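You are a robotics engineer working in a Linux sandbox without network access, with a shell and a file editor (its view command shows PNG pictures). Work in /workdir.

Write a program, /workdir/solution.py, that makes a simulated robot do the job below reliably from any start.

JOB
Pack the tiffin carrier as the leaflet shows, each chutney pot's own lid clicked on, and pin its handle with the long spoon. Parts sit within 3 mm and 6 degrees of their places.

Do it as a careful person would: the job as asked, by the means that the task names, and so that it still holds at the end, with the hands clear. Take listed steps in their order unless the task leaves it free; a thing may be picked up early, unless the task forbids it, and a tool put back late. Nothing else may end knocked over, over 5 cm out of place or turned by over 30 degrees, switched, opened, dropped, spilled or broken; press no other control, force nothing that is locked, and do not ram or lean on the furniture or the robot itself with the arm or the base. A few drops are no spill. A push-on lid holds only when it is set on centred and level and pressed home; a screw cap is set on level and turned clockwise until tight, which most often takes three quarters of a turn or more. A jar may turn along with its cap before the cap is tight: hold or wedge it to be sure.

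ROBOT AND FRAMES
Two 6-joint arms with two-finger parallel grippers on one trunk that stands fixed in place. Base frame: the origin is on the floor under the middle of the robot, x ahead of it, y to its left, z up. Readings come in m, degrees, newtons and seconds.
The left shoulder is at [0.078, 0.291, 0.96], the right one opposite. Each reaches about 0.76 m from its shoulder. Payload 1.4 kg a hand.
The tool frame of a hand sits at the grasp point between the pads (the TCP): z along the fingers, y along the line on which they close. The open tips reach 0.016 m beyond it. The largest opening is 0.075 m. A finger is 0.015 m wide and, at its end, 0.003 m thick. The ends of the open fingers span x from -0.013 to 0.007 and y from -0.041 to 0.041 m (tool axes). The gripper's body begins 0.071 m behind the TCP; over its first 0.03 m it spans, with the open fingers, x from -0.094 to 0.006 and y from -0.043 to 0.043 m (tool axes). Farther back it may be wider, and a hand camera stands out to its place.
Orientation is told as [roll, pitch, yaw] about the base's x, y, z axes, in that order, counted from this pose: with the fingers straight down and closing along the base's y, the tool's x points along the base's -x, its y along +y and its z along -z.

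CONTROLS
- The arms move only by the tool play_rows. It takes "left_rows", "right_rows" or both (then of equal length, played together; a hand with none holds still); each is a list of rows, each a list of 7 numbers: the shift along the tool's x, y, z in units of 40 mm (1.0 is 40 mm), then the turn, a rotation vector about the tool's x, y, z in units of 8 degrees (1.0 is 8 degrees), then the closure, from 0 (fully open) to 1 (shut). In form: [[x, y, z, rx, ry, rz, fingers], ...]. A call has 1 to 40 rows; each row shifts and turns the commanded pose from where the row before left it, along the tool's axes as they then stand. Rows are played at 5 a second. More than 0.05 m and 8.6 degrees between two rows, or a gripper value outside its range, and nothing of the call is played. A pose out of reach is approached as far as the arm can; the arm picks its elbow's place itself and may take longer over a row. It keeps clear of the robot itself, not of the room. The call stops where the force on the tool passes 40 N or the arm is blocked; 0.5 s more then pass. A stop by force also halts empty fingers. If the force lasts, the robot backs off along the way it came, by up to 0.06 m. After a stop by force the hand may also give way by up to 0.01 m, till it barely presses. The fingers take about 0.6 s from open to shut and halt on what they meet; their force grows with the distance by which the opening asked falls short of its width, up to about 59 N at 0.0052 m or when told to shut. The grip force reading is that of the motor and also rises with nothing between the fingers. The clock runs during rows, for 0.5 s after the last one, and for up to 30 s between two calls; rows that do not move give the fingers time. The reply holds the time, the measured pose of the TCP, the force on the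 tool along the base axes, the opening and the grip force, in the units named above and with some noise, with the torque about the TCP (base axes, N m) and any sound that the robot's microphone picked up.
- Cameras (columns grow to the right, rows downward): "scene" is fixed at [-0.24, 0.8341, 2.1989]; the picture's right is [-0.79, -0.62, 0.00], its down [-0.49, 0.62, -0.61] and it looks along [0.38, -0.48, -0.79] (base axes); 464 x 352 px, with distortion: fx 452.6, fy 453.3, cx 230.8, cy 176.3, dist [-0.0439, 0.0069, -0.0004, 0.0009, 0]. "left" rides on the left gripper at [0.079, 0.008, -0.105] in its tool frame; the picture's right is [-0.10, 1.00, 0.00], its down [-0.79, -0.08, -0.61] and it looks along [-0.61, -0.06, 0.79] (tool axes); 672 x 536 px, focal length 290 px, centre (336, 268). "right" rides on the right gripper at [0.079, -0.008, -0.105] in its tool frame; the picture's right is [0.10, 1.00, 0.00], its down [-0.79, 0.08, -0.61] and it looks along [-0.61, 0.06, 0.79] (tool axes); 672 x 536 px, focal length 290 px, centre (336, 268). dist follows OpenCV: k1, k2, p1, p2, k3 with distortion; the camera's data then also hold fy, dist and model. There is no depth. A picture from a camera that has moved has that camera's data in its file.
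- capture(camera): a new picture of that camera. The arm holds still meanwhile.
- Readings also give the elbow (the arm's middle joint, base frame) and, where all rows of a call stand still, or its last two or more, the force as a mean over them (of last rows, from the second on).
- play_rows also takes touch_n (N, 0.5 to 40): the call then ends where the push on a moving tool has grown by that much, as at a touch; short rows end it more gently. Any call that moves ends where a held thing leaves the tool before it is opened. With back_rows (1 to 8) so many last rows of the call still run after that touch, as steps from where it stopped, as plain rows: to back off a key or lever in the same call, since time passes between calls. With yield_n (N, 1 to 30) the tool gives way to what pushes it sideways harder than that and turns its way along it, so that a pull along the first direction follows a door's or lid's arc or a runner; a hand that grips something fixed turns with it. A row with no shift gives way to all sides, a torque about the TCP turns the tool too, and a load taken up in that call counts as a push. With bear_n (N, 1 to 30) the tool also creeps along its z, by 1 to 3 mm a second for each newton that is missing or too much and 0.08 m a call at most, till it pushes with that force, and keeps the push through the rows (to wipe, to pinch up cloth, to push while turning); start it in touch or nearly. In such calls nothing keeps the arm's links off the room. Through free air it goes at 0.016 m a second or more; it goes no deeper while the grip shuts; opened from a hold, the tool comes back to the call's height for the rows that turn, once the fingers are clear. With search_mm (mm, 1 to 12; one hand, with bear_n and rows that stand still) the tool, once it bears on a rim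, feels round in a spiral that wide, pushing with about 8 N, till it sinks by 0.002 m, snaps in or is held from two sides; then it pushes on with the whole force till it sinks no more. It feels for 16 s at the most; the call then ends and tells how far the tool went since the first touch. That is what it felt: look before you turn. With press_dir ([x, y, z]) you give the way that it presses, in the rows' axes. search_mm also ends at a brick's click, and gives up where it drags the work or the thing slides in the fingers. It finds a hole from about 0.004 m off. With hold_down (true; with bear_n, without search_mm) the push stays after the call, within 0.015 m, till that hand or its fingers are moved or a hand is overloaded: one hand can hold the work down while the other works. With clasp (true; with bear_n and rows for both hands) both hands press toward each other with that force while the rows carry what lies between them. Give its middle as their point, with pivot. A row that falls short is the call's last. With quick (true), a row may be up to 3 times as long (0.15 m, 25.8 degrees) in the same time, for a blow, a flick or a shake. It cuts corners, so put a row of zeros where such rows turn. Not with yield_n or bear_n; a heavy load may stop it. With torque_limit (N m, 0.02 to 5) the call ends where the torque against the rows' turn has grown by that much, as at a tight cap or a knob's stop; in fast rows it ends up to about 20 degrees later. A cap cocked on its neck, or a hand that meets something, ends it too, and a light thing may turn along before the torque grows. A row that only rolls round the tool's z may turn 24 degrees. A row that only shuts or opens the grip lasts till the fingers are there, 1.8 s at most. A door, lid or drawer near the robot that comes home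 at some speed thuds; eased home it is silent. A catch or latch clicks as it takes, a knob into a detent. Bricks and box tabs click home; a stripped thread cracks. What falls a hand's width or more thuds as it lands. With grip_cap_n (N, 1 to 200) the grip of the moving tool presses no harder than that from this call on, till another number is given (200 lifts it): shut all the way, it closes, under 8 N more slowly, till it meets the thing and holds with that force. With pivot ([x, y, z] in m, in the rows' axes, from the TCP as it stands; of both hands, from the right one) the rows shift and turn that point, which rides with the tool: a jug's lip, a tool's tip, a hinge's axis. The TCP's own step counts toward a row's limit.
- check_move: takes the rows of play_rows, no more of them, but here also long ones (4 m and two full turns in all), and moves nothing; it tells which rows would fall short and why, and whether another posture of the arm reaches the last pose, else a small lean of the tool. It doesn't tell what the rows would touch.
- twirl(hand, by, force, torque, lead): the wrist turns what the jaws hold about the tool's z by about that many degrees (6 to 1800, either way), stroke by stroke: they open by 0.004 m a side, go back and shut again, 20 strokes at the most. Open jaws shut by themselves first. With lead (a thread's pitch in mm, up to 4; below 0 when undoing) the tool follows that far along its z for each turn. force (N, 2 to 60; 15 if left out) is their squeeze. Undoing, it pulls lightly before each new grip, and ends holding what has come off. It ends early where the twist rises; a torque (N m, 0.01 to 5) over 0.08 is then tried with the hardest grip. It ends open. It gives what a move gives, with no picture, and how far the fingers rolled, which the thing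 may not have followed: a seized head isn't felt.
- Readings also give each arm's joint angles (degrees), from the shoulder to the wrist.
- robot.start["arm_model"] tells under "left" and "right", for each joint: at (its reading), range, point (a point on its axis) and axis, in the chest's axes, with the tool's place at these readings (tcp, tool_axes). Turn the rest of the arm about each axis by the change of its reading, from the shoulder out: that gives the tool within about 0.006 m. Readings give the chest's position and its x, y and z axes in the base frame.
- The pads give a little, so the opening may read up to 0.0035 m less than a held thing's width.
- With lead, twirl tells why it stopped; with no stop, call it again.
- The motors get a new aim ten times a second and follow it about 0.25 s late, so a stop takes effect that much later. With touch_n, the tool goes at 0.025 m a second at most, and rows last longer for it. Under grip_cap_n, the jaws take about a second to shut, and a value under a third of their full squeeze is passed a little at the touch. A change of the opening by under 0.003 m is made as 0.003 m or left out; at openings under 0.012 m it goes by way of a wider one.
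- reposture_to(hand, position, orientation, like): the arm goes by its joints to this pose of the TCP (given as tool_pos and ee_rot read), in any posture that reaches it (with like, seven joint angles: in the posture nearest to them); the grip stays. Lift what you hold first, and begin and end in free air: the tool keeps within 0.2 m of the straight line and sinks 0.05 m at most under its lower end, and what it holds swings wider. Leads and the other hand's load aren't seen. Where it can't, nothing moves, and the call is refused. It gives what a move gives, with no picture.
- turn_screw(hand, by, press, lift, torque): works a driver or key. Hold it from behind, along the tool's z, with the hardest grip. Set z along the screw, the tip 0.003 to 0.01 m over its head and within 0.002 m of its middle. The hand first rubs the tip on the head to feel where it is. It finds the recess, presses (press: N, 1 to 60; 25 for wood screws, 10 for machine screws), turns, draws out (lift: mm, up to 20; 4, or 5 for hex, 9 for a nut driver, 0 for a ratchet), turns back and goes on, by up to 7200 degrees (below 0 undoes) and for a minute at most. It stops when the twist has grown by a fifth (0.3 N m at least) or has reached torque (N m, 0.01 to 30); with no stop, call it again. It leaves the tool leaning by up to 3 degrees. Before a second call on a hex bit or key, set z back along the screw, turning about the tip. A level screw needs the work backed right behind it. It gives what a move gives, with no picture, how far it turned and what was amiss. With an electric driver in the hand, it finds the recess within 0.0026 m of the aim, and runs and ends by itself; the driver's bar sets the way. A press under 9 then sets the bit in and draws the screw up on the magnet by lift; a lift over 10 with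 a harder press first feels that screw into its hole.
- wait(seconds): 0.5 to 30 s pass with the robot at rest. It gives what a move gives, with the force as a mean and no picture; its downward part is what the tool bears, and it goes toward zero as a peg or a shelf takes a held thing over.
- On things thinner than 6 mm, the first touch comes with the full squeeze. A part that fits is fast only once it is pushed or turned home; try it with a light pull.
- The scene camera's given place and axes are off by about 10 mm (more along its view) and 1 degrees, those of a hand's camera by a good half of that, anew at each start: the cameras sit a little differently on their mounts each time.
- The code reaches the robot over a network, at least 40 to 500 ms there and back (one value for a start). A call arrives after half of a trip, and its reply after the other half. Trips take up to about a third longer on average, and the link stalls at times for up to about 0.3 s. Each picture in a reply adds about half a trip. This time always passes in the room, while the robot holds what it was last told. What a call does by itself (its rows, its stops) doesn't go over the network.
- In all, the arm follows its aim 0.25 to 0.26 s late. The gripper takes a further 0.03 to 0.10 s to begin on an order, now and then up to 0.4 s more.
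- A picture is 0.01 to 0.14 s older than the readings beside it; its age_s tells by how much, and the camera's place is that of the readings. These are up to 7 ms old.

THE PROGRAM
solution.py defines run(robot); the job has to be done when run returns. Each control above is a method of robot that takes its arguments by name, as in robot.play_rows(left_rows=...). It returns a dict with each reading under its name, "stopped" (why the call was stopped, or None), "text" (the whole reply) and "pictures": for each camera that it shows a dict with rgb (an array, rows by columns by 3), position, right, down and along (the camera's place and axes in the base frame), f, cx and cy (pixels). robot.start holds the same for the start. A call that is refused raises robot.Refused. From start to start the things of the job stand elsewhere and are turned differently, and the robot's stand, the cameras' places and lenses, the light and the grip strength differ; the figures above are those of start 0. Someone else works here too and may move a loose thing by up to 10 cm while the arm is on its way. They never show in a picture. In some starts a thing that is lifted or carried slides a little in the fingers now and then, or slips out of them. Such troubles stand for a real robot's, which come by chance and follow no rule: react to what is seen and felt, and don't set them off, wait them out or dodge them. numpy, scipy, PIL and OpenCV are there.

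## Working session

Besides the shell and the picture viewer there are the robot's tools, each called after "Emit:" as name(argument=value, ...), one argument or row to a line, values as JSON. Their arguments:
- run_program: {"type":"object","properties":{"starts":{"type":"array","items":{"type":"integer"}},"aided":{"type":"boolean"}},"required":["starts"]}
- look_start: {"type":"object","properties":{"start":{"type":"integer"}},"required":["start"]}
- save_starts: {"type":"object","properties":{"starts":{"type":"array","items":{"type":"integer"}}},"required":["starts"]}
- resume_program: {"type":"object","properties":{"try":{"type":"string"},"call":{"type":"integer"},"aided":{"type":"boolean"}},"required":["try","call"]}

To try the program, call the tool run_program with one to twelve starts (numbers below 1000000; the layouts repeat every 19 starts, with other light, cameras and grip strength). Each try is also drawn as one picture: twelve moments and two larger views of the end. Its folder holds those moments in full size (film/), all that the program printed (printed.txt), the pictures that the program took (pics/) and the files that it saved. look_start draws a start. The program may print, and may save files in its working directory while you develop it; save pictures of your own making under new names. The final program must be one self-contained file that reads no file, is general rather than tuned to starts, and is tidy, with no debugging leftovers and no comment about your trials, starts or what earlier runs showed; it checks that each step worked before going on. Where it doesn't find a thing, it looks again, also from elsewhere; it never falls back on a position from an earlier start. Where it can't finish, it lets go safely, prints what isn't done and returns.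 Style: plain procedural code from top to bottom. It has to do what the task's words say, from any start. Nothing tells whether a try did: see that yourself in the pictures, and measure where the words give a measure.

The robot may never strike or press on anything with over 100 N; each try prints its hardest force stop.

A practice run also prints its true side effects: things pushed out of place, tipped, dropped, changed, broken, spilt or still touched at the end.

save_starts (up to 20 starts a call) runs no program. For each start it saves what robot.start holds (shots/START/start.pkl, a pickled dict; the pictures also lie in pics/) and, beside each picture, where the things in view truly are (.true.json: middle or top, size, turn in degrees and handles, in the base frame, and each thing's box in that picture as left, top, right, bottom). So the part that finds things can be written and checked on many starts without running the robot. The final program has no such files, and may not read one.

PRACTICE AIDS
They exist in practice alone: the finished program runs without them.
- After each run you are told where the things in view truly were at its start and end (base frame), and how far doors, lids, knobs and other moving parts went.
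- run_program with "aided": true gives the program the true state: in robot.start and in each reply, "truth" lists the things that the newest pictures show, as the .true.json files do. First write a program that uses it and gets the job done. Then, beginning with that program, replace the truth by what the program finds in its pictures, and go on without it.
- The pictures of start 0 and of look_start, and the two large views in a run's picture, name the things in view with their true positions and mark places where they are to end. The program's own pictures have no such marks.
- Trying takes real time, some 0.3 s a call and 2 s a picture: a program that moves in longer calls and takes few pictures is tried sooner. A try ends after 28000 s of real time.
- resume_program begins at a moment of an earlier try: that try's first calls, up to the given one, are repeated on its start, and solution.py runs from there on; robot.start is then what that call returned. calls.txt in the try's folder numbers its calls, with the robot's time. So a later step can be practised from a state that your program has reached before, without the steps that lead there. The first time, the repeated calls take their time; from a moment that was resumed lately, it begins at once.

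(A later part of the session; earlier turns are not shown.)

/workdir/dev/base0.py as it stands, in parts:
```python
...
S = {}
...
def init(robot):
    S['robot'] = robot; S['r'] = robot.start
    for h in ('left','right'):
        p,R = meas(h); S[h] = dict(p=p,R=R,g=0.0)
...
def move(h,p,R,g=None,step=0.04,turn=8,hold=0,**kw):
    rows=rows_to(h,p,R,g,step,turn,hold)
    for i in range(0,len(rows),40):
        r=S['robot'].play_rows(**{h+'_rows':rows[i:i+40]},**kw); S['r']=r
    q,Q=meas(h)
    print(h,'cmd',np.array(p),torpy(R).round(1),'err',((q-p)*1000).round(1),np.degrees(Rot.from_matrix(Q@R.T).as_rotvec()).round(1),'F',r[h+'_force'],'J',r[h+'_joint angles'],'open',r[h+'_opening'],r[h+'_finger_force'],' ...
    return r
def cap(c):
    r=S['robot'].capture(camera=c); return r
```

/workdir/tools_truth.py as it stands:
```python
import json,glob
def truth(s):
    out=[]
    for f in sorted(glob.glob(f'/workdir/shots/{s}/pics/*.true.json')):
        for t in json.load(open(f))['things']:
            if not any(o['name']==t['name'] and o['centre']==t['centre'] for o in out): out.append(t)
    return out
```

View /workdir/runs/003_start0/film.png

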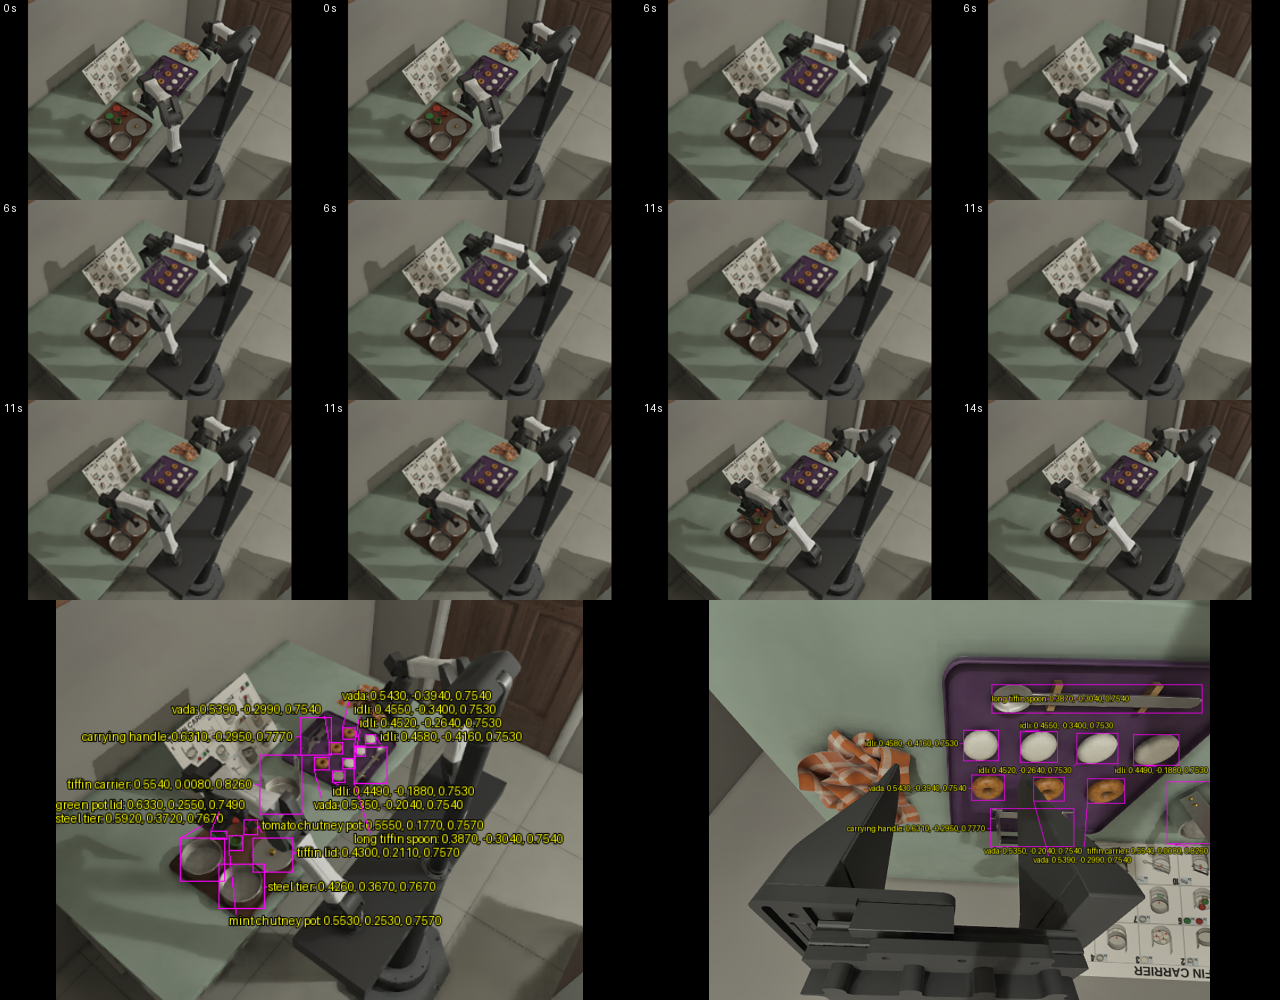

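```bash
cd /workdir; python3 -c "
from PIL import Image
a=Image.open('runs/003_start0/pics/011_right.png').rotate(180)
a.resize((1680,1340),Image.LANCZOS).save('v/a.png')"
```

```text
(no output)
```

View /workdir/v/a.png

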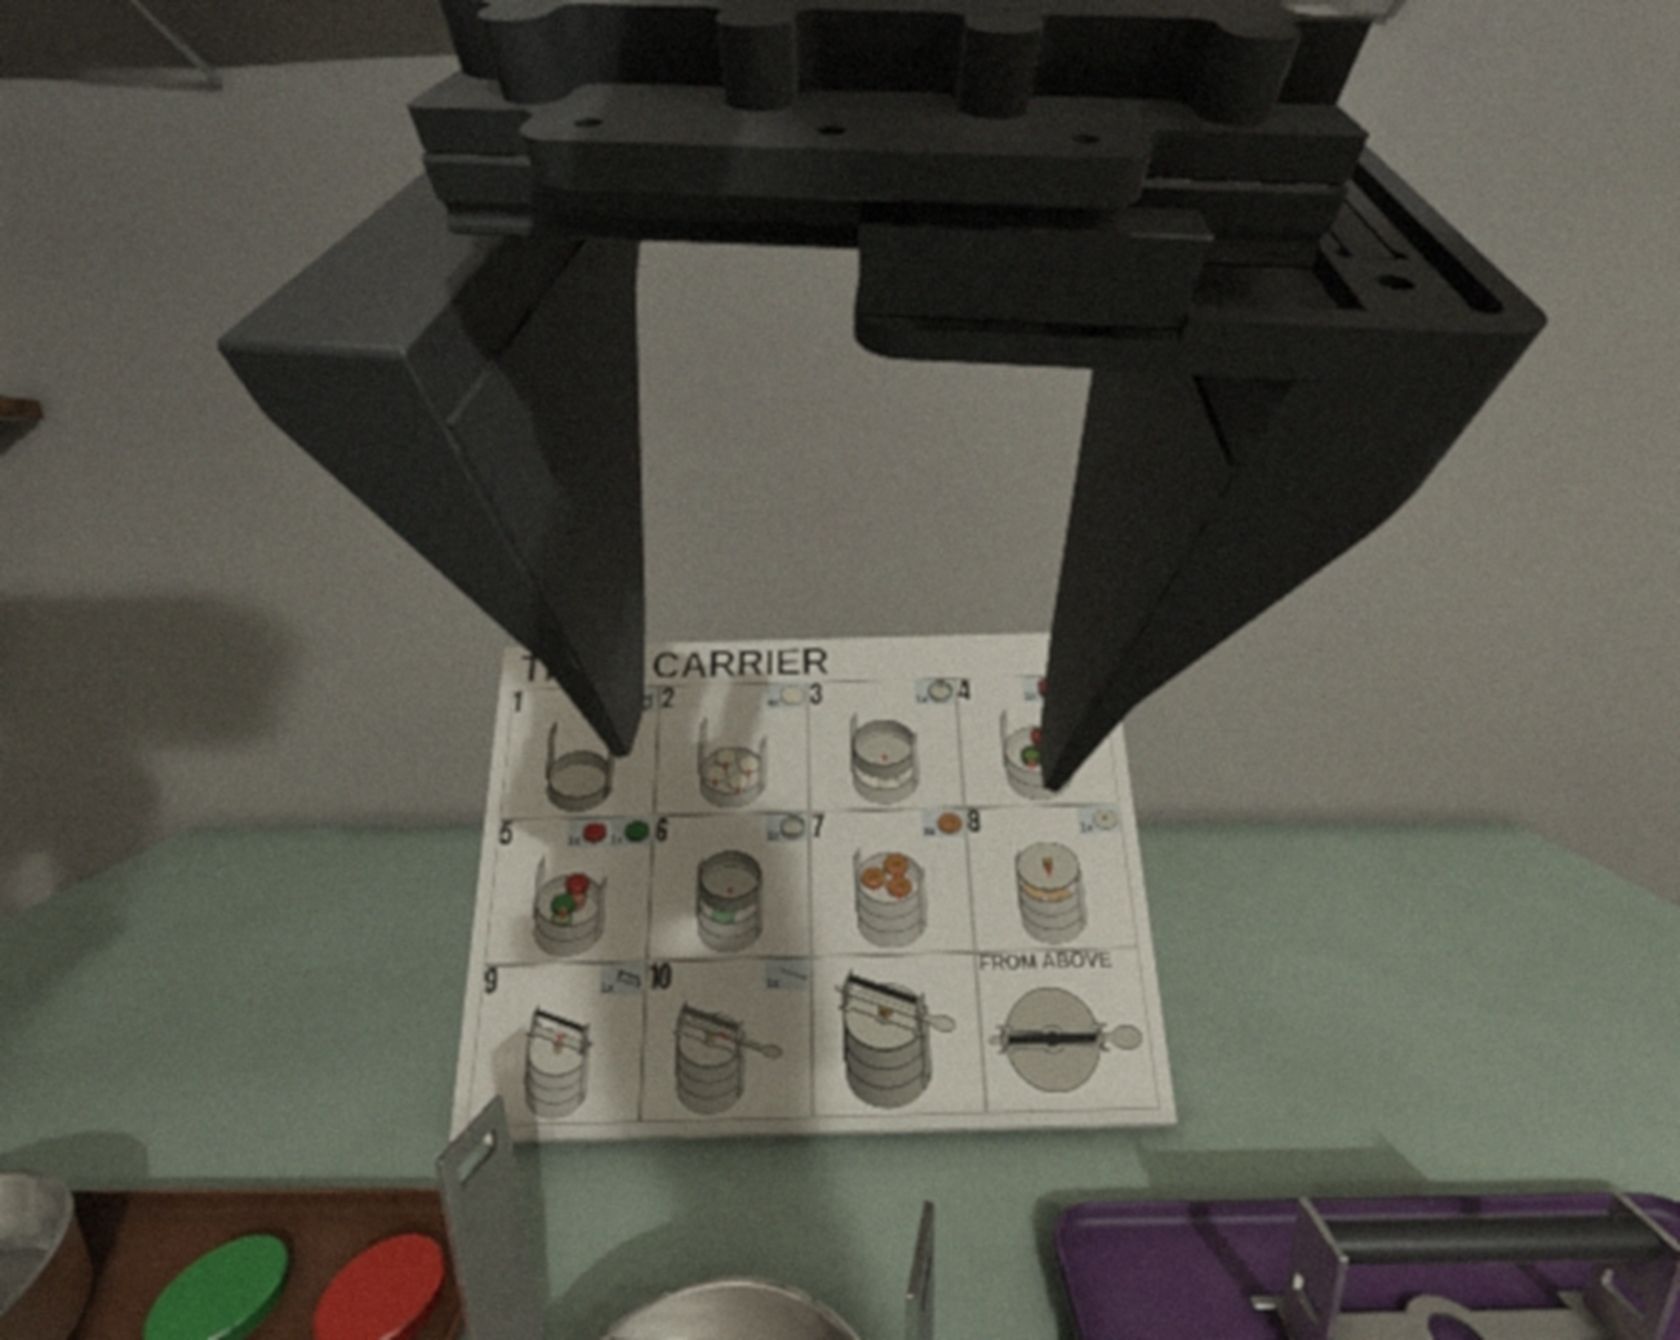

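```bash
cd /workdir; cat > dev/kin.py <<'E'
import numpy as np, pickle
from scipy.spatial.transform import Rotation as Rot
from scipy.optimize import least_squares
np.set_printoptions(precision=4, suppress=True, linewidth=200)
R0 = np.diag([-1., 1., -1.])
def rpy(a): return Rot.from_euler('xyz', a, degrees=True).as_matrix() @ R0
def torpy(R): return Rot.from_matrix(R @ R0).as_euler('xyz', degrees=True)
def fk(m,q,chest=np.array([0,0,0.96])):
    p=np.array(m['tcp']); R=np.array(m['tool_axes']).T
    for i in range(6,-1,-1):
        a=np.array(m['axis'][i]); 
        if not a.any(): continue
        Q=Rot.from_rotvec(a/np.linalg.norm(a)*np.radians(q[i]-m['at'][i])).as_matrix(); c=np.array(m['point'][i])
        p=c+Q@(p-c); R=Q@R
    return p+chest,R
def ik(m,p,R,q0=None):
    idx=[0,1,3,4,5,6]; rg=np.array(m['range'])[idx]
    def res(x):
        q=np.zeros(7); q[idx]=x; a,B=fk(m,q)
        return np.r_[(a-p)*1000,np.degrees(Rot.from_matrix(B@R.T).as_rotvec())*3]
    x0=np.array([0,40,70,40,90,0.]) if q0 is None else np.array(q0)[idx]
    s=least_squares(res,x0,bounds=(rg[:,0],rg[:,1]))
    q=np.zeros(7); q[idx]=s.x
    return q,np.linalg.norm(s.fun)
if __name__=='__main__':
    for s in (0,1,9):
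        d=pickle.load(open(f'/workdir/shots/{s}/start.pkl','rb'))
        for h in('left','right'):
            m=d['arm_model'][h]
            print(h,fk(m,m['at'])[0],torpy(fk(m,m['at'])[1]),d[h+'_ee_rot'])
            q=[0,0,0,90,0,90,0]
            print('  zero',fk(m,q)[0],torpy(fk(m,q)[1]))
            for j in range(7):
                mm=dict(m); mm['tcp']=m['point'][j]; qq=list(q[:j])+list(m['at'][j:]); mm['tool_axes']=np.eye(3)
                P,Q=fk(mm,qq); print('    ',j,P,Q@m['axis'][j])
    m=pickle.load(open(f'/workdir/shots/0/start.pkl','rb'))['arm_model']['right']
    P,R=fk(m,[30.1, 23.5, 0.0, 61.6, 68.1, 104.5, 26.6]);print(P,torpy(R))
E
python3 dev/kin.py 2>/dev/null
```

```text
left [0.2933 0.1588 0.9779] [-0.4241  0.1945 -0.0867] [-0.4, 0.2, -0.1]
  zero [0.5652 0.3    1.24  ] [-46.8096 -89.995   46.8139]
     0 [0.06   0.3    0.9191] [ 0.  0. -1.]
     1 [0.0799 0.3    0.96  ] [-0.  1.  0.]
     2 [0.0799 0.3    0.96  ] [0. 0. 0.]
     3 [0.08  0.3   1.224] [-0.  1.  0.]
     4 [0.325 0.3   1.284] [-0.  1.  0.]
     5 [0.3989 0.3    1.3235] [0. 0. 1.]
     6 [0.4343 0.3    1.284 ] [-1.     -0.0001  0.0001]
right [ 0.2744 -0.4452  0.9743] [-0.8186 -0.2036 -0.4312] [-0.8, -0.2, -0.4]
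  zero [ 0.5653 -0.3     1.24  ] [ 96.1246 -89.9939 -96.1206]
     0 [ 0.06   -0.3     0.9191] [0. 0. 1.]
     1 [ 0.08 -0.3   0.96] [-0.0001  1.      0.    ]
     2 [ 0.08 -0.3   0.96] [0. 0. 0.]
     3 [ 0.08  -0.3    1.224] [-0.0001  1.     -0.    ]
     4 [ 0.325  -0.2999  1.284 ] [-0.0001  1.     -0.    ]
     5 [ 0.399  -0.3     1.3235] [ 0.0001  0.     -1.    ]
     6 [ 0.4343 -0.3     1.284 ] [ 1.      0.0001 -0.    ]
left [0.2935 0.1634 0.9781] [-0.1261 -0.7563 -0.002 ] [-0.1, -0.8, 0.0]
  zero [0.5653 0.3    1.2401] [ 116.6923  -89.9916 -116.6867]
     0 [0.06   0.3    0.9191] [ 0.  0. -1.]
     1 [0.08 0.3  0.96] [-0.0001  1.      0.    ]
     2 [0.08 0.3  0.96] [0. 0. 0.]
     3 [0.0799 0.3    1.224 ] [-0.0001  1.      0.    ]
     4 [0.325  0.3    1.2841] [-0.0001  1.     -0.    ]
     5 [0.399  0.3001 1.3236] [-0.0001 -0.      1.    ]
     6 [0.4343 0.3    1.284 ] [-1.     -0.0001 -0.0001]
right [ 0.3181 -0.104   0.9773] [-0.0634 -0.2463  0.1778] [-0.1, -0.2, 0.2]
  zero [ 0.5653 -0.3     1.24  ] [ 137.7612  -89.9971 -137.7583]
     0 [ 0.06   -0.3     0.9191] [0. 0. 1.]
     1 [ 0.0799 -0.3     0.96  ] [0. 1. 0.]
     2 [ 0.0799 -0.3     0.96  ] [0. 0. 0.]
     3 [ 0.08  -0.3    1.224] [ 0.  1. -0.]
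     4 [ 0.325  -0.3     1.2841] [ 0.  1. -0.]
     5 [ 0.399  -0.3001  1.3235] [ 0. -0. -1.]
     6 [ 0.4343 -0.3     1.284 ] [1. 0. 0.]
left [0.2894 0.2674 0.9781] [-0.3896  0.0116  0.0343] [-0.4, 0.0, 0.1]
  zero [0.5653 0.2999 1.2401] [-118.0656  -89.9932  118.0657]
     0 [0.06   0.3    0.9191] [ 0.  0. -1.]
     1 [0.08 0.3  0.96] [0. 1. 0.]
     2 [0.08 0.3  0.96] [0. 0. 0.]
     3 [0.08  0.3   1.224] [0. 1. 0.]
     4 [0.325  0.3    1.2841] [0. 1. 0.]
     5 [0.399  0.3    1.3236] [ 0. -0.  1.]
     6 [0.4343 0.3    1.284 ] [-1.     -0.     -0.0001]
right [ 0.2988 -0.3973  0.9748] [-0.5389  0.4236 -0.0851] [-0.5, 0.4, -0.1]
  zero [ 0.5654 -0.3     1.2399] [-89.4177 -89.9965  89.4243]
     0 [ 0.06   -0.3     0.9191] [0. 0. 1.]
     1 [ 0.08 -0.3   0.96] [-0.  1.  0.]
     2 [ 0.08 -0.3   0.96] [0. 0. 0.]
     3 [ 0.08  -0.3    1.224] [-0.  1.  0.]
     4 [ 0.325 -0.3    1.284] [-0.  1.  0.]
     5 [ 0.3991 -0.3     1.3235] [ 0.      0.     -1.0001]
     6 [ 0.4343 -0.2999  1.284 ] [1.     0.0001 0.    ]
[ 0.4496 -0.1002  1.0509] [  0.1368 -30.215   -0.0099]
```

```bash
cd /workdir; cat > dev/cam.py <<'E'
import numpy as np, json, cv2
np.set_printoptions(precision=4, suppress=True, linewidth=200)
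def load(fn):
    c=json.load(open(fn[:-4]+'.json')); c['rgb']=cv2.imread(fn)[...,::-1].copy()
    c['p']=np.array(c['position']); R=np.array([c['right'],c['down'],c['along']]).T
    u,_,v=np.linalg.svd(R); c['R']=u@v
    return c
def ray(c,uv):
    uv=np.asarray(uv,float); d=np.stack([(uv[...,0]-c['cx'])/c['f'],(uv[...,1]-c['cy'])/c['f'],np.ones(uv.shape[:-1])],-1)
    return d@c['R'].T
def onz(c,uv,z):
    d=ray(c,uv); return c['p']+d*((z-c['p'][2])/d[...,2])[...,None]
def proj(c,P):
    q=(np.asarray(P,float)-c['p'])@c['R']; return np.stack([c['f']*q[...,0]/q[...,2]+c['cx'],c['f']*q[...,1]/q[...,2]+c['cy']],-1)
E
cd dev; python3 -c "
from cam import *
c=load('../runs/003_start0/pics/011_right.png')
P=np.array([[452,1140],[1176,1122],[505,645]])/2.5; P=np.array([672,536])-P
print(c['p'],onz(c,P[:2],0.745)); 
for z in (0.95,1.0,1.02): print(onz(c,P[2],z))
from PIL import Image
W=Image.new('RGB',(360*5,360*4))
import sys; sys.path.append('..')
from tools_truth import *
for s in range(19):
    c=load(f'../shots/{s}/pics/000_scene.png'); T=truth(s); h=[t for t in T if t['name']=='carrying handle'][0]['centre']
    P=np.array([h[0]+0.2,h[1]+0.29,0.88]); u=proj(c,P); r=0.26*c['f']/np.linalg.norm(P-c['p'])
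    W.paste(Image.fromarray(c['rgb']).crop((int(u[0]-r),int(u[1]-r),int(u[0]+r),int(u[1]+r))).resize((360,360),Image.LANCZOS),(360*(s%5),360*(s//5)))
W.save('../v/a.png')
"
```

```text
[ 0.3841 -0.0649  1.0969] [[ 0.6426  0.145   0.745 ]
 [ 0.6976 -0.2336  0.745 ]]
[0.8348 0.1983 0.95  ]
[0.6814 0.1087 1.    ]
[0.62   0.0729 1.02  ]
```

View /workdir/v/a.png

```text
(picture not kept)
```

```bash
cd /workdir
cat >> dev/base0.py <<'E'
LIM=np.array([[-148,173],[-88,118],[16,175],[-88,88],[2,178],[-118,118]],float)
def ik(h,p,R):
    s=1 if h=='left' else -1
    W=np.asarray(p)-0.1663*R[:,2]-0.044*R[:,0]-[0.06,0.3*s,0.96]
    a=np.arctan2(W[1],W[0]); er=np.array([np.cos(a),np.sin(a),0]); et=np.array([-er[1],er[0],0]); z=R[:,2]
    phi=np.arctan2(-z[2],z@er); side=np.arcsin(np.clip(z@et,-1,1))
    r=np.hypot(W[0],W[1])-0.02-0.074*np.cos(phi); u=W[2]+0.074*np.sin(phi)
    d=np.hypot(r,u); l1,l2=0.264,np.hypot(0.245,0.06)
    c=(d*d-l1*l1-l2*l2)/(2*l1*l2)
    if abs(c)>=1: return None
    e=np.arccos(c); q1=np.arctan2(r,u)-np.arctan2(l2*np.sin(e),l1+l2*np.cos(e)); q2=e+np.arctan2(0.06,0.245)
    q3=phi+np.pi/2-q1-q2
    x0=-(np.sin(phi)*er+np.cos(phi)*np.array([0,0,1.]))
    roll=np.arctan2(np.cross(x0,R[:,0])@z,x0@R[:,0])
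    return np.degrees([-s*a,q1,q2,q3,np.pi/2+s*side,-s*roll])
def margin(h,p,R):
    q=ik(h,p,R)
    if q is None: return -99
    return float(min((q-LIM[:,0]).min(),(LIM[:,1]-q).min()))
def ori(az,lean,roll=0):
    return rpy([0,-lean,az])@Rot.from_euler('z',roll,degrees=True).as_matrix()
E
cd dev; python3 -c "
from base0 import *
print(ik('right',[ 0.4496,-0.1002,1.0509],rpy([0.1368,-30.215,-0.0099])),[30.1, 23.5, 0.0, 61.6, 68.1, 104.5, 26.6])
print(ik('left',[0.2935, 0.1589, 0.9779],rpy([-0.4, 0.2, -0.1])),[26.7, 8.5, 0.0, 96.0, 75.5, 89.5, 26.7])
for z in (0.75,0.8,0.85,0.9,0.95,1.0,1.05):
    o=[]
    for lean in (0,10,20,30,40,50,60,75,90):
        rs=[r for r in np.arange(0.2,0.9,0.005) if margin('right',[0.06+r,-0.3,z],ori(0,lean))>3]
        o.append('%d:%.2f-%.3f'%(lean,min(rs),max(rs)) if rs else '-')
    print(z,*o)
# camera errors at starts from the boxes
from cam import *
from scipy.optimize import least_squares
for s in range(19):
  o=[]
  for h in('left','right'):
    c=load(f'../shots/{s}/pics/000_{h}.png'); T=[t for t in json.load(open(f'../shots/{s}/pics/000_{h}.true.json'))['things'] if t['size'][0]<0.06 and t['box'][0]>0 and t['box'][2]<671]
    if len(T)<4: continue
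    P=np.array([t['centre'] for t in T]); U=np.array([[(t['box'][0]+t['box'][2])/2,(t['box'][1]+t['box'][3])/2] for t in T])
    def res(x): return np.r_[(proj(dict(c,p=c['p']+x[:3]/1000,R=Rot.from_rotvec(np.radians(x[3:])).as_matrix()@c['R']),P)-U).ravel(),x[:3]/20]
    r=least_squares(res,np.zeros(6)); o.append(f'{h} {len(T)} {r.x.round(1)} {r.fun.std():.1f}')
  print(s,*o)
"
```

```text
[ 30.105   23.4839  61.6258  68.0899 104.503   26.6053] [30.1, 23.5, 0.0, 61.6, 68.1, 104.5, 26.6]
[26.7257  8.5217 95.9305 75.5473 89.5528 26.6264] [26.7, 8.5, 0.0, 96.0, 75.5, 89.5, 26.7]
0.75 0:0.20-0.490 10:0.20-0.530 20:0.20-0.575 30:0.20-0.615 40:0.24-0.655 50:0.28-0.690 60:0.34-0.715 75:0.48-0.745 90:0.60-0.745
0.8 0:0.20-0.485 10:0.20-0.525 20:0.20-0.570 30:0.20-0.610 40:0.23-0.650 50:0.27-0.690 60:0.31-0.720 75:0.44-0.750 90:0.58-0.760
0.85 0:0.20-0.470 10:0.20-0.515 20:0.20-0.555 30:0.20-0.600 40:0.20-0.645 50:0.24-0.685 60:0.30-0.715 75:0.36-0.755 90:0.55-0.770
0.9 0:0.20-0.445 10:0.20-0.500 20:0.20-0.540 30:0.20-0.585 40:0.20-0.630 50:0.20-0.675 60:0.20-0.710 75:0.33-0.750 90:0.49-0.775
0.95 0:0.20-0.405 10:0.20-0.470 20:0.20-0.520 30:0.20-0.565 40:0.20-0.615 50:0.20-0.655 60:0.20-0.700 75:0.27-0.745 90:0.36-0.770
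1.0 0:0.20-0.330 10:0.20-0.425 20:0.20-0.490 30:0.20-0.540 40:0.20-0.590 50:0.20-0.635 60:0.20-0.680 75:0.20-0.735 90:0.32-0.765
1.05 - 10:0.20-0.330 20:0.20-0.440 30:0.20-0.505 40:0.20-0.555 50:0.20-0.610 60:0.20-0.655 75:0.20-0.715 90:0.23-0.755Traceback (most recent call last):
  File "<string>", line 17, in <module>
    c=load(f'../shots/{s}/pics/000_{h}.png'); T=[t for t in json.load(open(f'../shots/{s}/pics/000_{h}.true.json'))['things'] if t['size'][0]<0.06 and t['box'][0]>0 and t['box'][2]<671]
                                                                                                                                                       ~^^^^^^^
KeyError: 'box'
```

```bash
cd /workdir/dev; python3 -c "
from base0 import *
from cam import *
from scipy.optimize import least_squares
for s in range(19):
  o=[]
  for h in('left','right'):
    c=load(f'../shots/{s}/pics/000_{h}.png'); T=[t for t in json.load(open(f'../shots/{s}/pics/000_{h}.true.json'))['things'] if t['size'][0]<0.06 and 'box' in t and t['box'][0]>0 and t['box'][2]<671]
    if len(T)<4: continue
    P=np.array([t['centre'] for t in T]); U=np.array([[(t['box'][0]+t['box'][2])/2,(t['box'][1]+t['box'][3])/2] for t in T])
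    def res(x): return np.r_[(proj(dict(c,p=c['p']+x[:3]/1000,R=Rot.from_rotvec(np.radians(x[3:])).as_matrix()@c['R']),P)-U).ravel(),x[:3]/20]
    r=least_squares(res,np.zeros(6)); o.append(f'{h} {len(T)} {r.x.round(1)} {r.fun.std():.1f}')
  print(s,*o)
"
cat > e2.py <<'E'
CAM={'left':np.array([0.079,0.008,-0.105]),'right':np.array([0.079,-0.008,-0.105])}
def shot(h,p,az,lean,roll=0,g=None):
    R=ori(az,lean,roll); m=margin(h,p,R)
    if m<1: print('SKIP',h,p,az,lean,m); return
    if S.get('robot'):
        move(h,p,R,g,hold=2); cap(h)
def run(robot):
    if robot: init(robot)
    shot('left',[0.33,0.2,0.95],0,0)
    shot('left',[0.48,0.18,0.90],0,10)
    shot('right',[0.40,-0.36,0.95],0,0)
    shot('right',[0.38,-0.36,0.82],0,0)
    shot('right',[0.36,-0.30,0.79],0,20)
    shot('right',[0.36,-0.42,0.79],0,20)
    shot('right',[0.48,-0.36,0.80],0,20)
    shot('right',[0.52,-0.36,0.82],0,45)
    shot('right',[0.58,-0.36,0.86],0,25)
    shot('right',[0.64,-0.36,0.86],0,35)
    shot('right',[0.58,-0.44,0.87],50,45)
    shot('right',[0.52,-0.30,0.98],50,45)
    shot('right',[0.50,-0.21,0.97],75,50)
    shot('right',[0.50,-0.21,0.93],80,65)
    shot('right',[0.50,-0.21,0.99],60,45)
    shot('right',[0.52,-0.11,0.99],20,30)
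    for y in (-0.21,-0.12,-0.03,0.04):
        shot('right',[0.66,y,1.0],10,60)
        shot('right',[0.70,y,1.01],20,75)
        shot('right',[0.68,y,0.95],15,60)
    shot('right',[0.66,0.0,1.0],10,60)
    shot('right',[0.5,-0.3,1.0],10,60)
    shot('left',[0.52,0.09,0.82],-20,20)
    shot('left',[0.60,0.09,0.82],-20,35)
    shot('left',[0.50,0.09,0.82],-20,55)
    shot('left',[0.45,0.1,0.86],-20,20)
    shot('left',[0.44,0.25,0.84],0,10)
    shot('left',[0.44,0.25,0.84],0,50)
if __name__=='__main__': run(None)
E
cat base0.py e2.py > ../solution.py; python3 ../solution.py
```

```text
0 left 9 [ 0.2 -2.3  2.6 -0.9  1.5  1.2] 0.3 right 6 [-15.8  42.4  -4.9  -5.2  -5.5  -6.8] 2.1
1 left 7 [-2.4 -6.   2.5  3.8  2.3  2. ] 0.3 right 10 [ 3.8 10.3 -5.8 -4.2 -0.6 -0.4] 2.9
2 left 8 [-20.4  -9.   -3.    1.8  -3.2  -0. ] 1.4 right 6 [ 0.9  3.7 -8.6 -2.  -0.7 -2. ] 0.5
3 left 6 [ -1.6   1.4 -16.5  -0.6  -2.7  -0.7] 0.3 right 8 [ -8.9 -12.2  -3.5  -1.   -4.1   3.7] 2.4
4 left 8 [-8.6 -4.5 -1.6  1.7 -1.9  1.6] 0.4 right 6 [ 14.5 -12.5   8.2   1.2   2.6   1.2] 1.1
5 left 6 [ -3.2  -2.  -12.2   2.1  -3.8  -1.3] 0.2 right 9 [-11.8  -3.  -14.1  -2.   -4.4   4.2] 3.2
6 left 6 [ 1.4 -3.   1.9  1.8  0.3 -0.3] 0.2 right 6 [-43.8  65.6   6.6  -5.7  -2.8  -5.9] 3.0
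7 left 7 [ 1.1 -0.6 -2.1 -0.3  1.2  0.5] 0.2 right 7 [-10.6   7.2 -13.5  -0.5  -5.7  -3. ] 2.8
8 left 5 [  2.6 -14.7  -5.3   2.4   1.8   7.6] 0.2 right 8 [ 4.8 -7.5 -4.1  2.1 -1.   4.6] 1.4
9 left 6 [-12.5  -3.2  12.3   2.6   0.9   2.7] 0.4 right 7 [  0.9   1.6 -16.    2.9  -0.7   0.1] 1.5
10 left 7 [  4.7   0.6 -12.7   0.1  -0.9   1.1] 0.3 right 5 [-32.9  26.2  17.1  -3.1  -1.1   0.2] 2.4
11 left 5 [ 1.4 -3.6 -6.6  0.2 -0.8  3. ] 0.4 right 6 [-20.8  56.8  17.3  -3.   -0.9  -8.7] 2.5
12 left 9 [-19.1  -5.    7.    1.6  -2.7  -1.7] 0.3 right 10 [-6.8 -3.5  0.6 -0.6 -1.1  2.2] 2.2
13 left 9 [-6.8  1.4 -3.4  0.  -1.2 -5.1] 0.3 right 10 [ 2.9  0.3 -9.8 -3.5  0.9 -0.4] 2.0
14 left 8 [-10.2  -2.4   2.9  -0.7  -4.4  -1.1] 0.6 right 10 [  2.1 -12.8   1.6  -0.5   2.6   2.1] 1.0
15 right 9 [ 4.9  1.  -9.  -1.7 -1.4  2.9] 1.8
16 left 7 [-5.2  5.4  0.4  1.7 -0.3 -1.7] 0.3 right 6 [-0.7 44.  20.3 -2.3  2.8 -5.1] 3.2
17 left 9 [-34.8  -4.3   4.5  -1.5  -5.5  -1.7] 1.5 right 8 [ 4.6  1.9 -6.8  1.7 -0.5  1.3] 2.4
18 left 9 [ -7.6  -7.3 -12.3  -0.   -1.3  -1. ] 0.3 right 6 [11.7 -3.4 -4.6  0.8  1.   2.9] 3.3
SKIP right [0.66, 0.04, 1.0] 10 60 -99
SKIP right [0.68, 0.04, 0.95] 15 60 -99
```

Emit:
run_program(
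  starts=[15],
  aided=true,
)

```text
start 15: the program ran to its end; ended at 64 s after 68 calls; force stops 0; side effects: none; picture: runs/004_start15/film.png
truly, at the start (base frame, m): tiffin carrier middle [0.518, -0.098, 0.826], turned -85.0 degrees; idli middle [0.401, -0.246, 0.753], turned -91.0 degrees; idli middle [0.401, -0.322, 0.753], turned -91.0 degrees; idli middle [0.4, -0.398, 0.753], turned -91.0 degrees; idli middle [0.399, -0.474, 0.753], turned -91.0 degrees; steel tier middle [0.385, 0.253, 0.767], turned -93.0 degrees; steel tier middle [0.551, 0.245, 0.767], turned -93.0 degrees; mint chutney pot middle [0.503, 0.129, 0.757], turned -93.0 degrees; tomato chutney pot middle [0.5, 0.053, 0.757], turned -93.0 degrees; vada middle [0.487, -0.266, 0.754], turned -91.0 degrees; vada middle [0.486, -0.361, 0.754], turned -91.0 degrees; vada middle [0.485, -0.456, 0.754], turned -91.0 degrees; tiffin lid middle [0.378, 0.097, 0.757], turned -93.0 degrees; carrying handle middle [0.578, -0.361, 0.777], turned -91.0 degrees; long tiffin spoon middle [0.333, -0.358, 0.754], turned -91.0 degrees; green pot lid middle [0.583, 0.126, 0.749], turned -93.0 degrees
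truly, at the end (base frame, m): tiffin carrier middle [0.518, -0.098, 0.826], turned -85.0 degrees; idli middle [0.401, -0.246, 0.753], turned -91.0 degrees; idli middle [0.401, -0.322, 0.753], turned -91.0 degrees; idli middle [0.4, -0.398, 0.753], turned -91.0 degrees; idli middle [0.399, -0.474, 0.753], turned -91.0 degrees; steel tier middle [0.385, 0.253, 0.767], turned -93.0 degrees; steel tier middle [0.551, 0.245, 0.767], turned -93.0 degrees; mint chutney pot middle [0.503, 0.129, 0.757], turned -93.0 degrees; tomato chutney pot middle [0.5, 0.053, 0.757], turned -93.0 degrees; vada middle [0.487, -0.266, 0.754], turned -91.0 degrees; vada middle [0.486, -0.361, 0.754], turned -91.0 degrees; vada middle [0.485, -0.456, 0.754], turned -91.0 degrees; tiffin lid middle [0.378, 0.097, 0.757], turned -93.0 degrees; carrying handle middle [0.578, -0.361, 0.777], turned -91.0 degrees; long tiffin spoon middle [0.333, -0.358, 0.754], turned -91.0 degrees; green pot lid middle [0.583, 0.126, 0.749], turned -93.0 degrees
20.] err [-1.4  2.4  7.4] [ 0.1 -0.7  0. ] F [2.4, 1.5, 1.0] J [14.8, 41.1, 0.0, 71.7, -8.5, 84.9, -1.4] open 0.075 0.2 stop None t 39.6
right cmd [ 0.68 -0.12  0.95] [ -0. -60.  15.] err [-0.4 -0.1  2.2] [ 0.  -0.2  0.2] F [-0.2, -0.5, 0.8] J [16.5, 45.6, 0.0, 66.1, 8.1, 91.2, 0.6] open 0.075 0.1 stop None t 41.1
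right cmd [ 0.66 -0.03  1.  ] [  0. -60.  10.] err [0.1 0.6 2.6] [ 0.  -0.1  0.3] F [0.4, -0.1, 0.1] J [27.4, 52.0, 0.0, 42.8, 26.3, 104.8, 8.7] open 0.075 0.2 stop None t 42.8
right cmd [ 0.7  -0.03  1.01] [  0. -75.  20.] err [-0.4  0.8 -1.4] [ 0.2  0.3 -0. ] F [5.0, 1.8, 0.0] J [23.7, 50.2, 0.0, 57.0, -1.9, 93.5, 1.2] open 0.075 0.0 stop None t 44.7
right cmd [ 0.68 -0.03  0.95] [ -0. -60.  15.] err [-0.9 -1.6  2.6] [ 0.1 -0.1  0.1] F [-1.2, -0.5, -0.8] J [25.3, 55.7, 0.0, 47.6, 17.0, 98.8, 5.2] open 0.075 0.0 stop None t 46.1
SKIP right [0.66, 0.04, 1.0] 10 60 -99
right cmd [0.7  0.04 1.01] [  0. -75.  20.] err [ 0.2 -0.9 -0.2] [ 0.3  0.1 -0. ] F [1.1, 0.0, 0.3] J [29.9, 63.3, 0.0, 32.3, 9.7, 99.5, 2.9] open 0.075 0.0 stop None t 47.8
SKIP right [0.68, 0.04, 0.95] 15 60 -99
right cmd [0.66 0.   1.  ] [  0. -60.  10.] err [ 0.1 -0.3  0.6] [ 0.  -0.2  0.1] F [4.7, 2.9, 1.1] J [30.1, 59.7, 0.0, 28.7, 32.9, 107.3, 10.2] open 0.075 0.0 stop None t 49.7
right cmd [ 0.5 -0.3  1. ] [  0. -60.  10.] err [ 1.9 -0.4  1.8] [-0.  -0.4 -0.4] F [0.4, -0.2, -0.4] J [-3.7, -1.3, 0.0, 119.9, 1.8, 78.5, -6.7] open 0.075 0.1 stop None t 52.6
left cmd [0.52 0.09 0.82] [ -0. -20. -20.] err [0.2 1.3 2.1] [0.1 0.1 0.3] F [-0.1, 1.6, 0.1] J [24.6, 49.8, 0.0, 69.4, 40.9, 91.8, 4.6] open 0.075 0.1 stop None t 54.5
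left cmd [0.6  0.09 0.82] [ -0. -35. -20.] err [-0.7  0.   2.3] [0.  0.  0.2] F [-0.8, 0.2, -0.4] J [21.5, 54.3, 0.0, 65.5, 25.2, 90.9, 1.4] open 0.075 0.1 stop None t 55.9
left cmd [0.5  0.09 0.82] [  0. -55. -20.] err [ 1.8  0.7 -2.8] [ 0.2  0.3 -0.1] F [0.6, 0.0, -0.3] J [26.9, 31.2, 0.0, 122.5, -28.1, 95.6, 3.9] open 0.075 0.0 stop None t 57.6
left cmd [0.45 0.1  0.86] [ -0. -20. -20.] err [0.4 1.4 1.2] [ 0.2 -0.1  0.1] F [-0.4, -0.4, -0.8] J [27.3, 31.8, 0.0, 90.9, 37.5, 92.7, 6.9] open 0.075 0.1 stop None t 59.7
left cmd [0.44 0.25 0.84] [  0. -10.   0.] err [2.1 0.3 0.2] [ 0.2 -0.3 -0.1] F [-1.4, -0.1, -0.3] J [7.2, 30.8, 0.0, 96.9, 42.1, 91.4, 7.0] open 0.075 0.0 stop None t 61.6
left cmd [0.44 0.25 0.84] [  0. -50.   0.] err [1.  0.3 0. ] [-0.2  0.2  0.2] F [0.6, -0.3, -0.3] J [9.9, 10.0, 0.0, 143.0, -22.4, 97.5, 6.7] open 0.075 0.0 stop None t 63.8
```

```bash
cd /workdir; ls runs/004_start15/pics/*.png | xargs -n1 basename | tr '\n' ' '; cat > dev/mont.py <<'E'
import sys,glob
from PIL import Image, ImageDraw
def mont(files,out='/workdir/v/a.png',cols=3,scale=1.0,crop=None):
    ims=[]
    for f in files:
        a=Image.open(f).convert('RGB')
        if 'scene' not in f and '/film/' not in f: a=a.rotate(180)
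        if crop: a=a.crop(crop)
        a=a.resize((int(a.width*scale),int(a.height*scale)),Image.LANCZOS); ImageDraw.Draw(a).text((3,3),f.split('/')[-1],fill=(255,255,0)); ims.append(a)
    w=max(a.width for a in ims); h=max(a.height for a in ims); cols=min(cols,len(ims))
    W=Image.new('RGB',(w*cols,h*((len(ims)+cols-1)//cols)))
    for i,a in enumerate(ims): W.paste(a,(w*(i%cols),h*(i//cols)))
    W.save(out)
if __name__=='__main__':
    # mont.py RUN cols scale crop|- ids...
    d=glob.glob(f'/workdir/runs/{int(sys.argv[1]):03d}_*')[0]
    fs=[]
    for a in sys.argv[5:]:
        lo,hi=(a.split('-')*2)[:2] if '-' in a else (a,a)
        fs+=[f for f in sorted(glob.glob(d+'/pics/*.png'),key=lambda f:int(f.split('/')[-1].split('_')[0])) if int(lo)<=int(f.split('/')[-1].split('_')[0])<=int(hi)]
    mont(fs,cols=int(sys.argv[2]),scale=float(sys.argv[3]),crop=None if sys.argv[4]=='-' else tuple(map(int,sys.argv[4].split(','))))
E
python3 - <<'E'
import sys,glob; sys.path.append('/workdir/dev')
from mont import *
fs=sorted(glob.glob('/workdir/runs/004_start15/pics/*.png'))[3:]
mont(fs[3:15],crop=(0,180,672,536))
E
```

```text
000_left.png 000_right.png 000_scene.png 002_left.png 004_left.png 007_right.png 009_right.png 011_right.png 014_right.png 016_right.png 018_right.png 021_right.png 023_right.png 025_right.png 028_right.png 030_right.png 032_right.png 035_right.png 037_right.png 039_right.png 042_right.png 044_right.png 046_right.png 048_right.png 051_right.png 053_right.png 055_right.png 058_right.png 060_right.png 062_right.png 065_right.png 067_left.png 069_left.png 072_left.png 074_left.png 076_left.png 079_left.png 
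```

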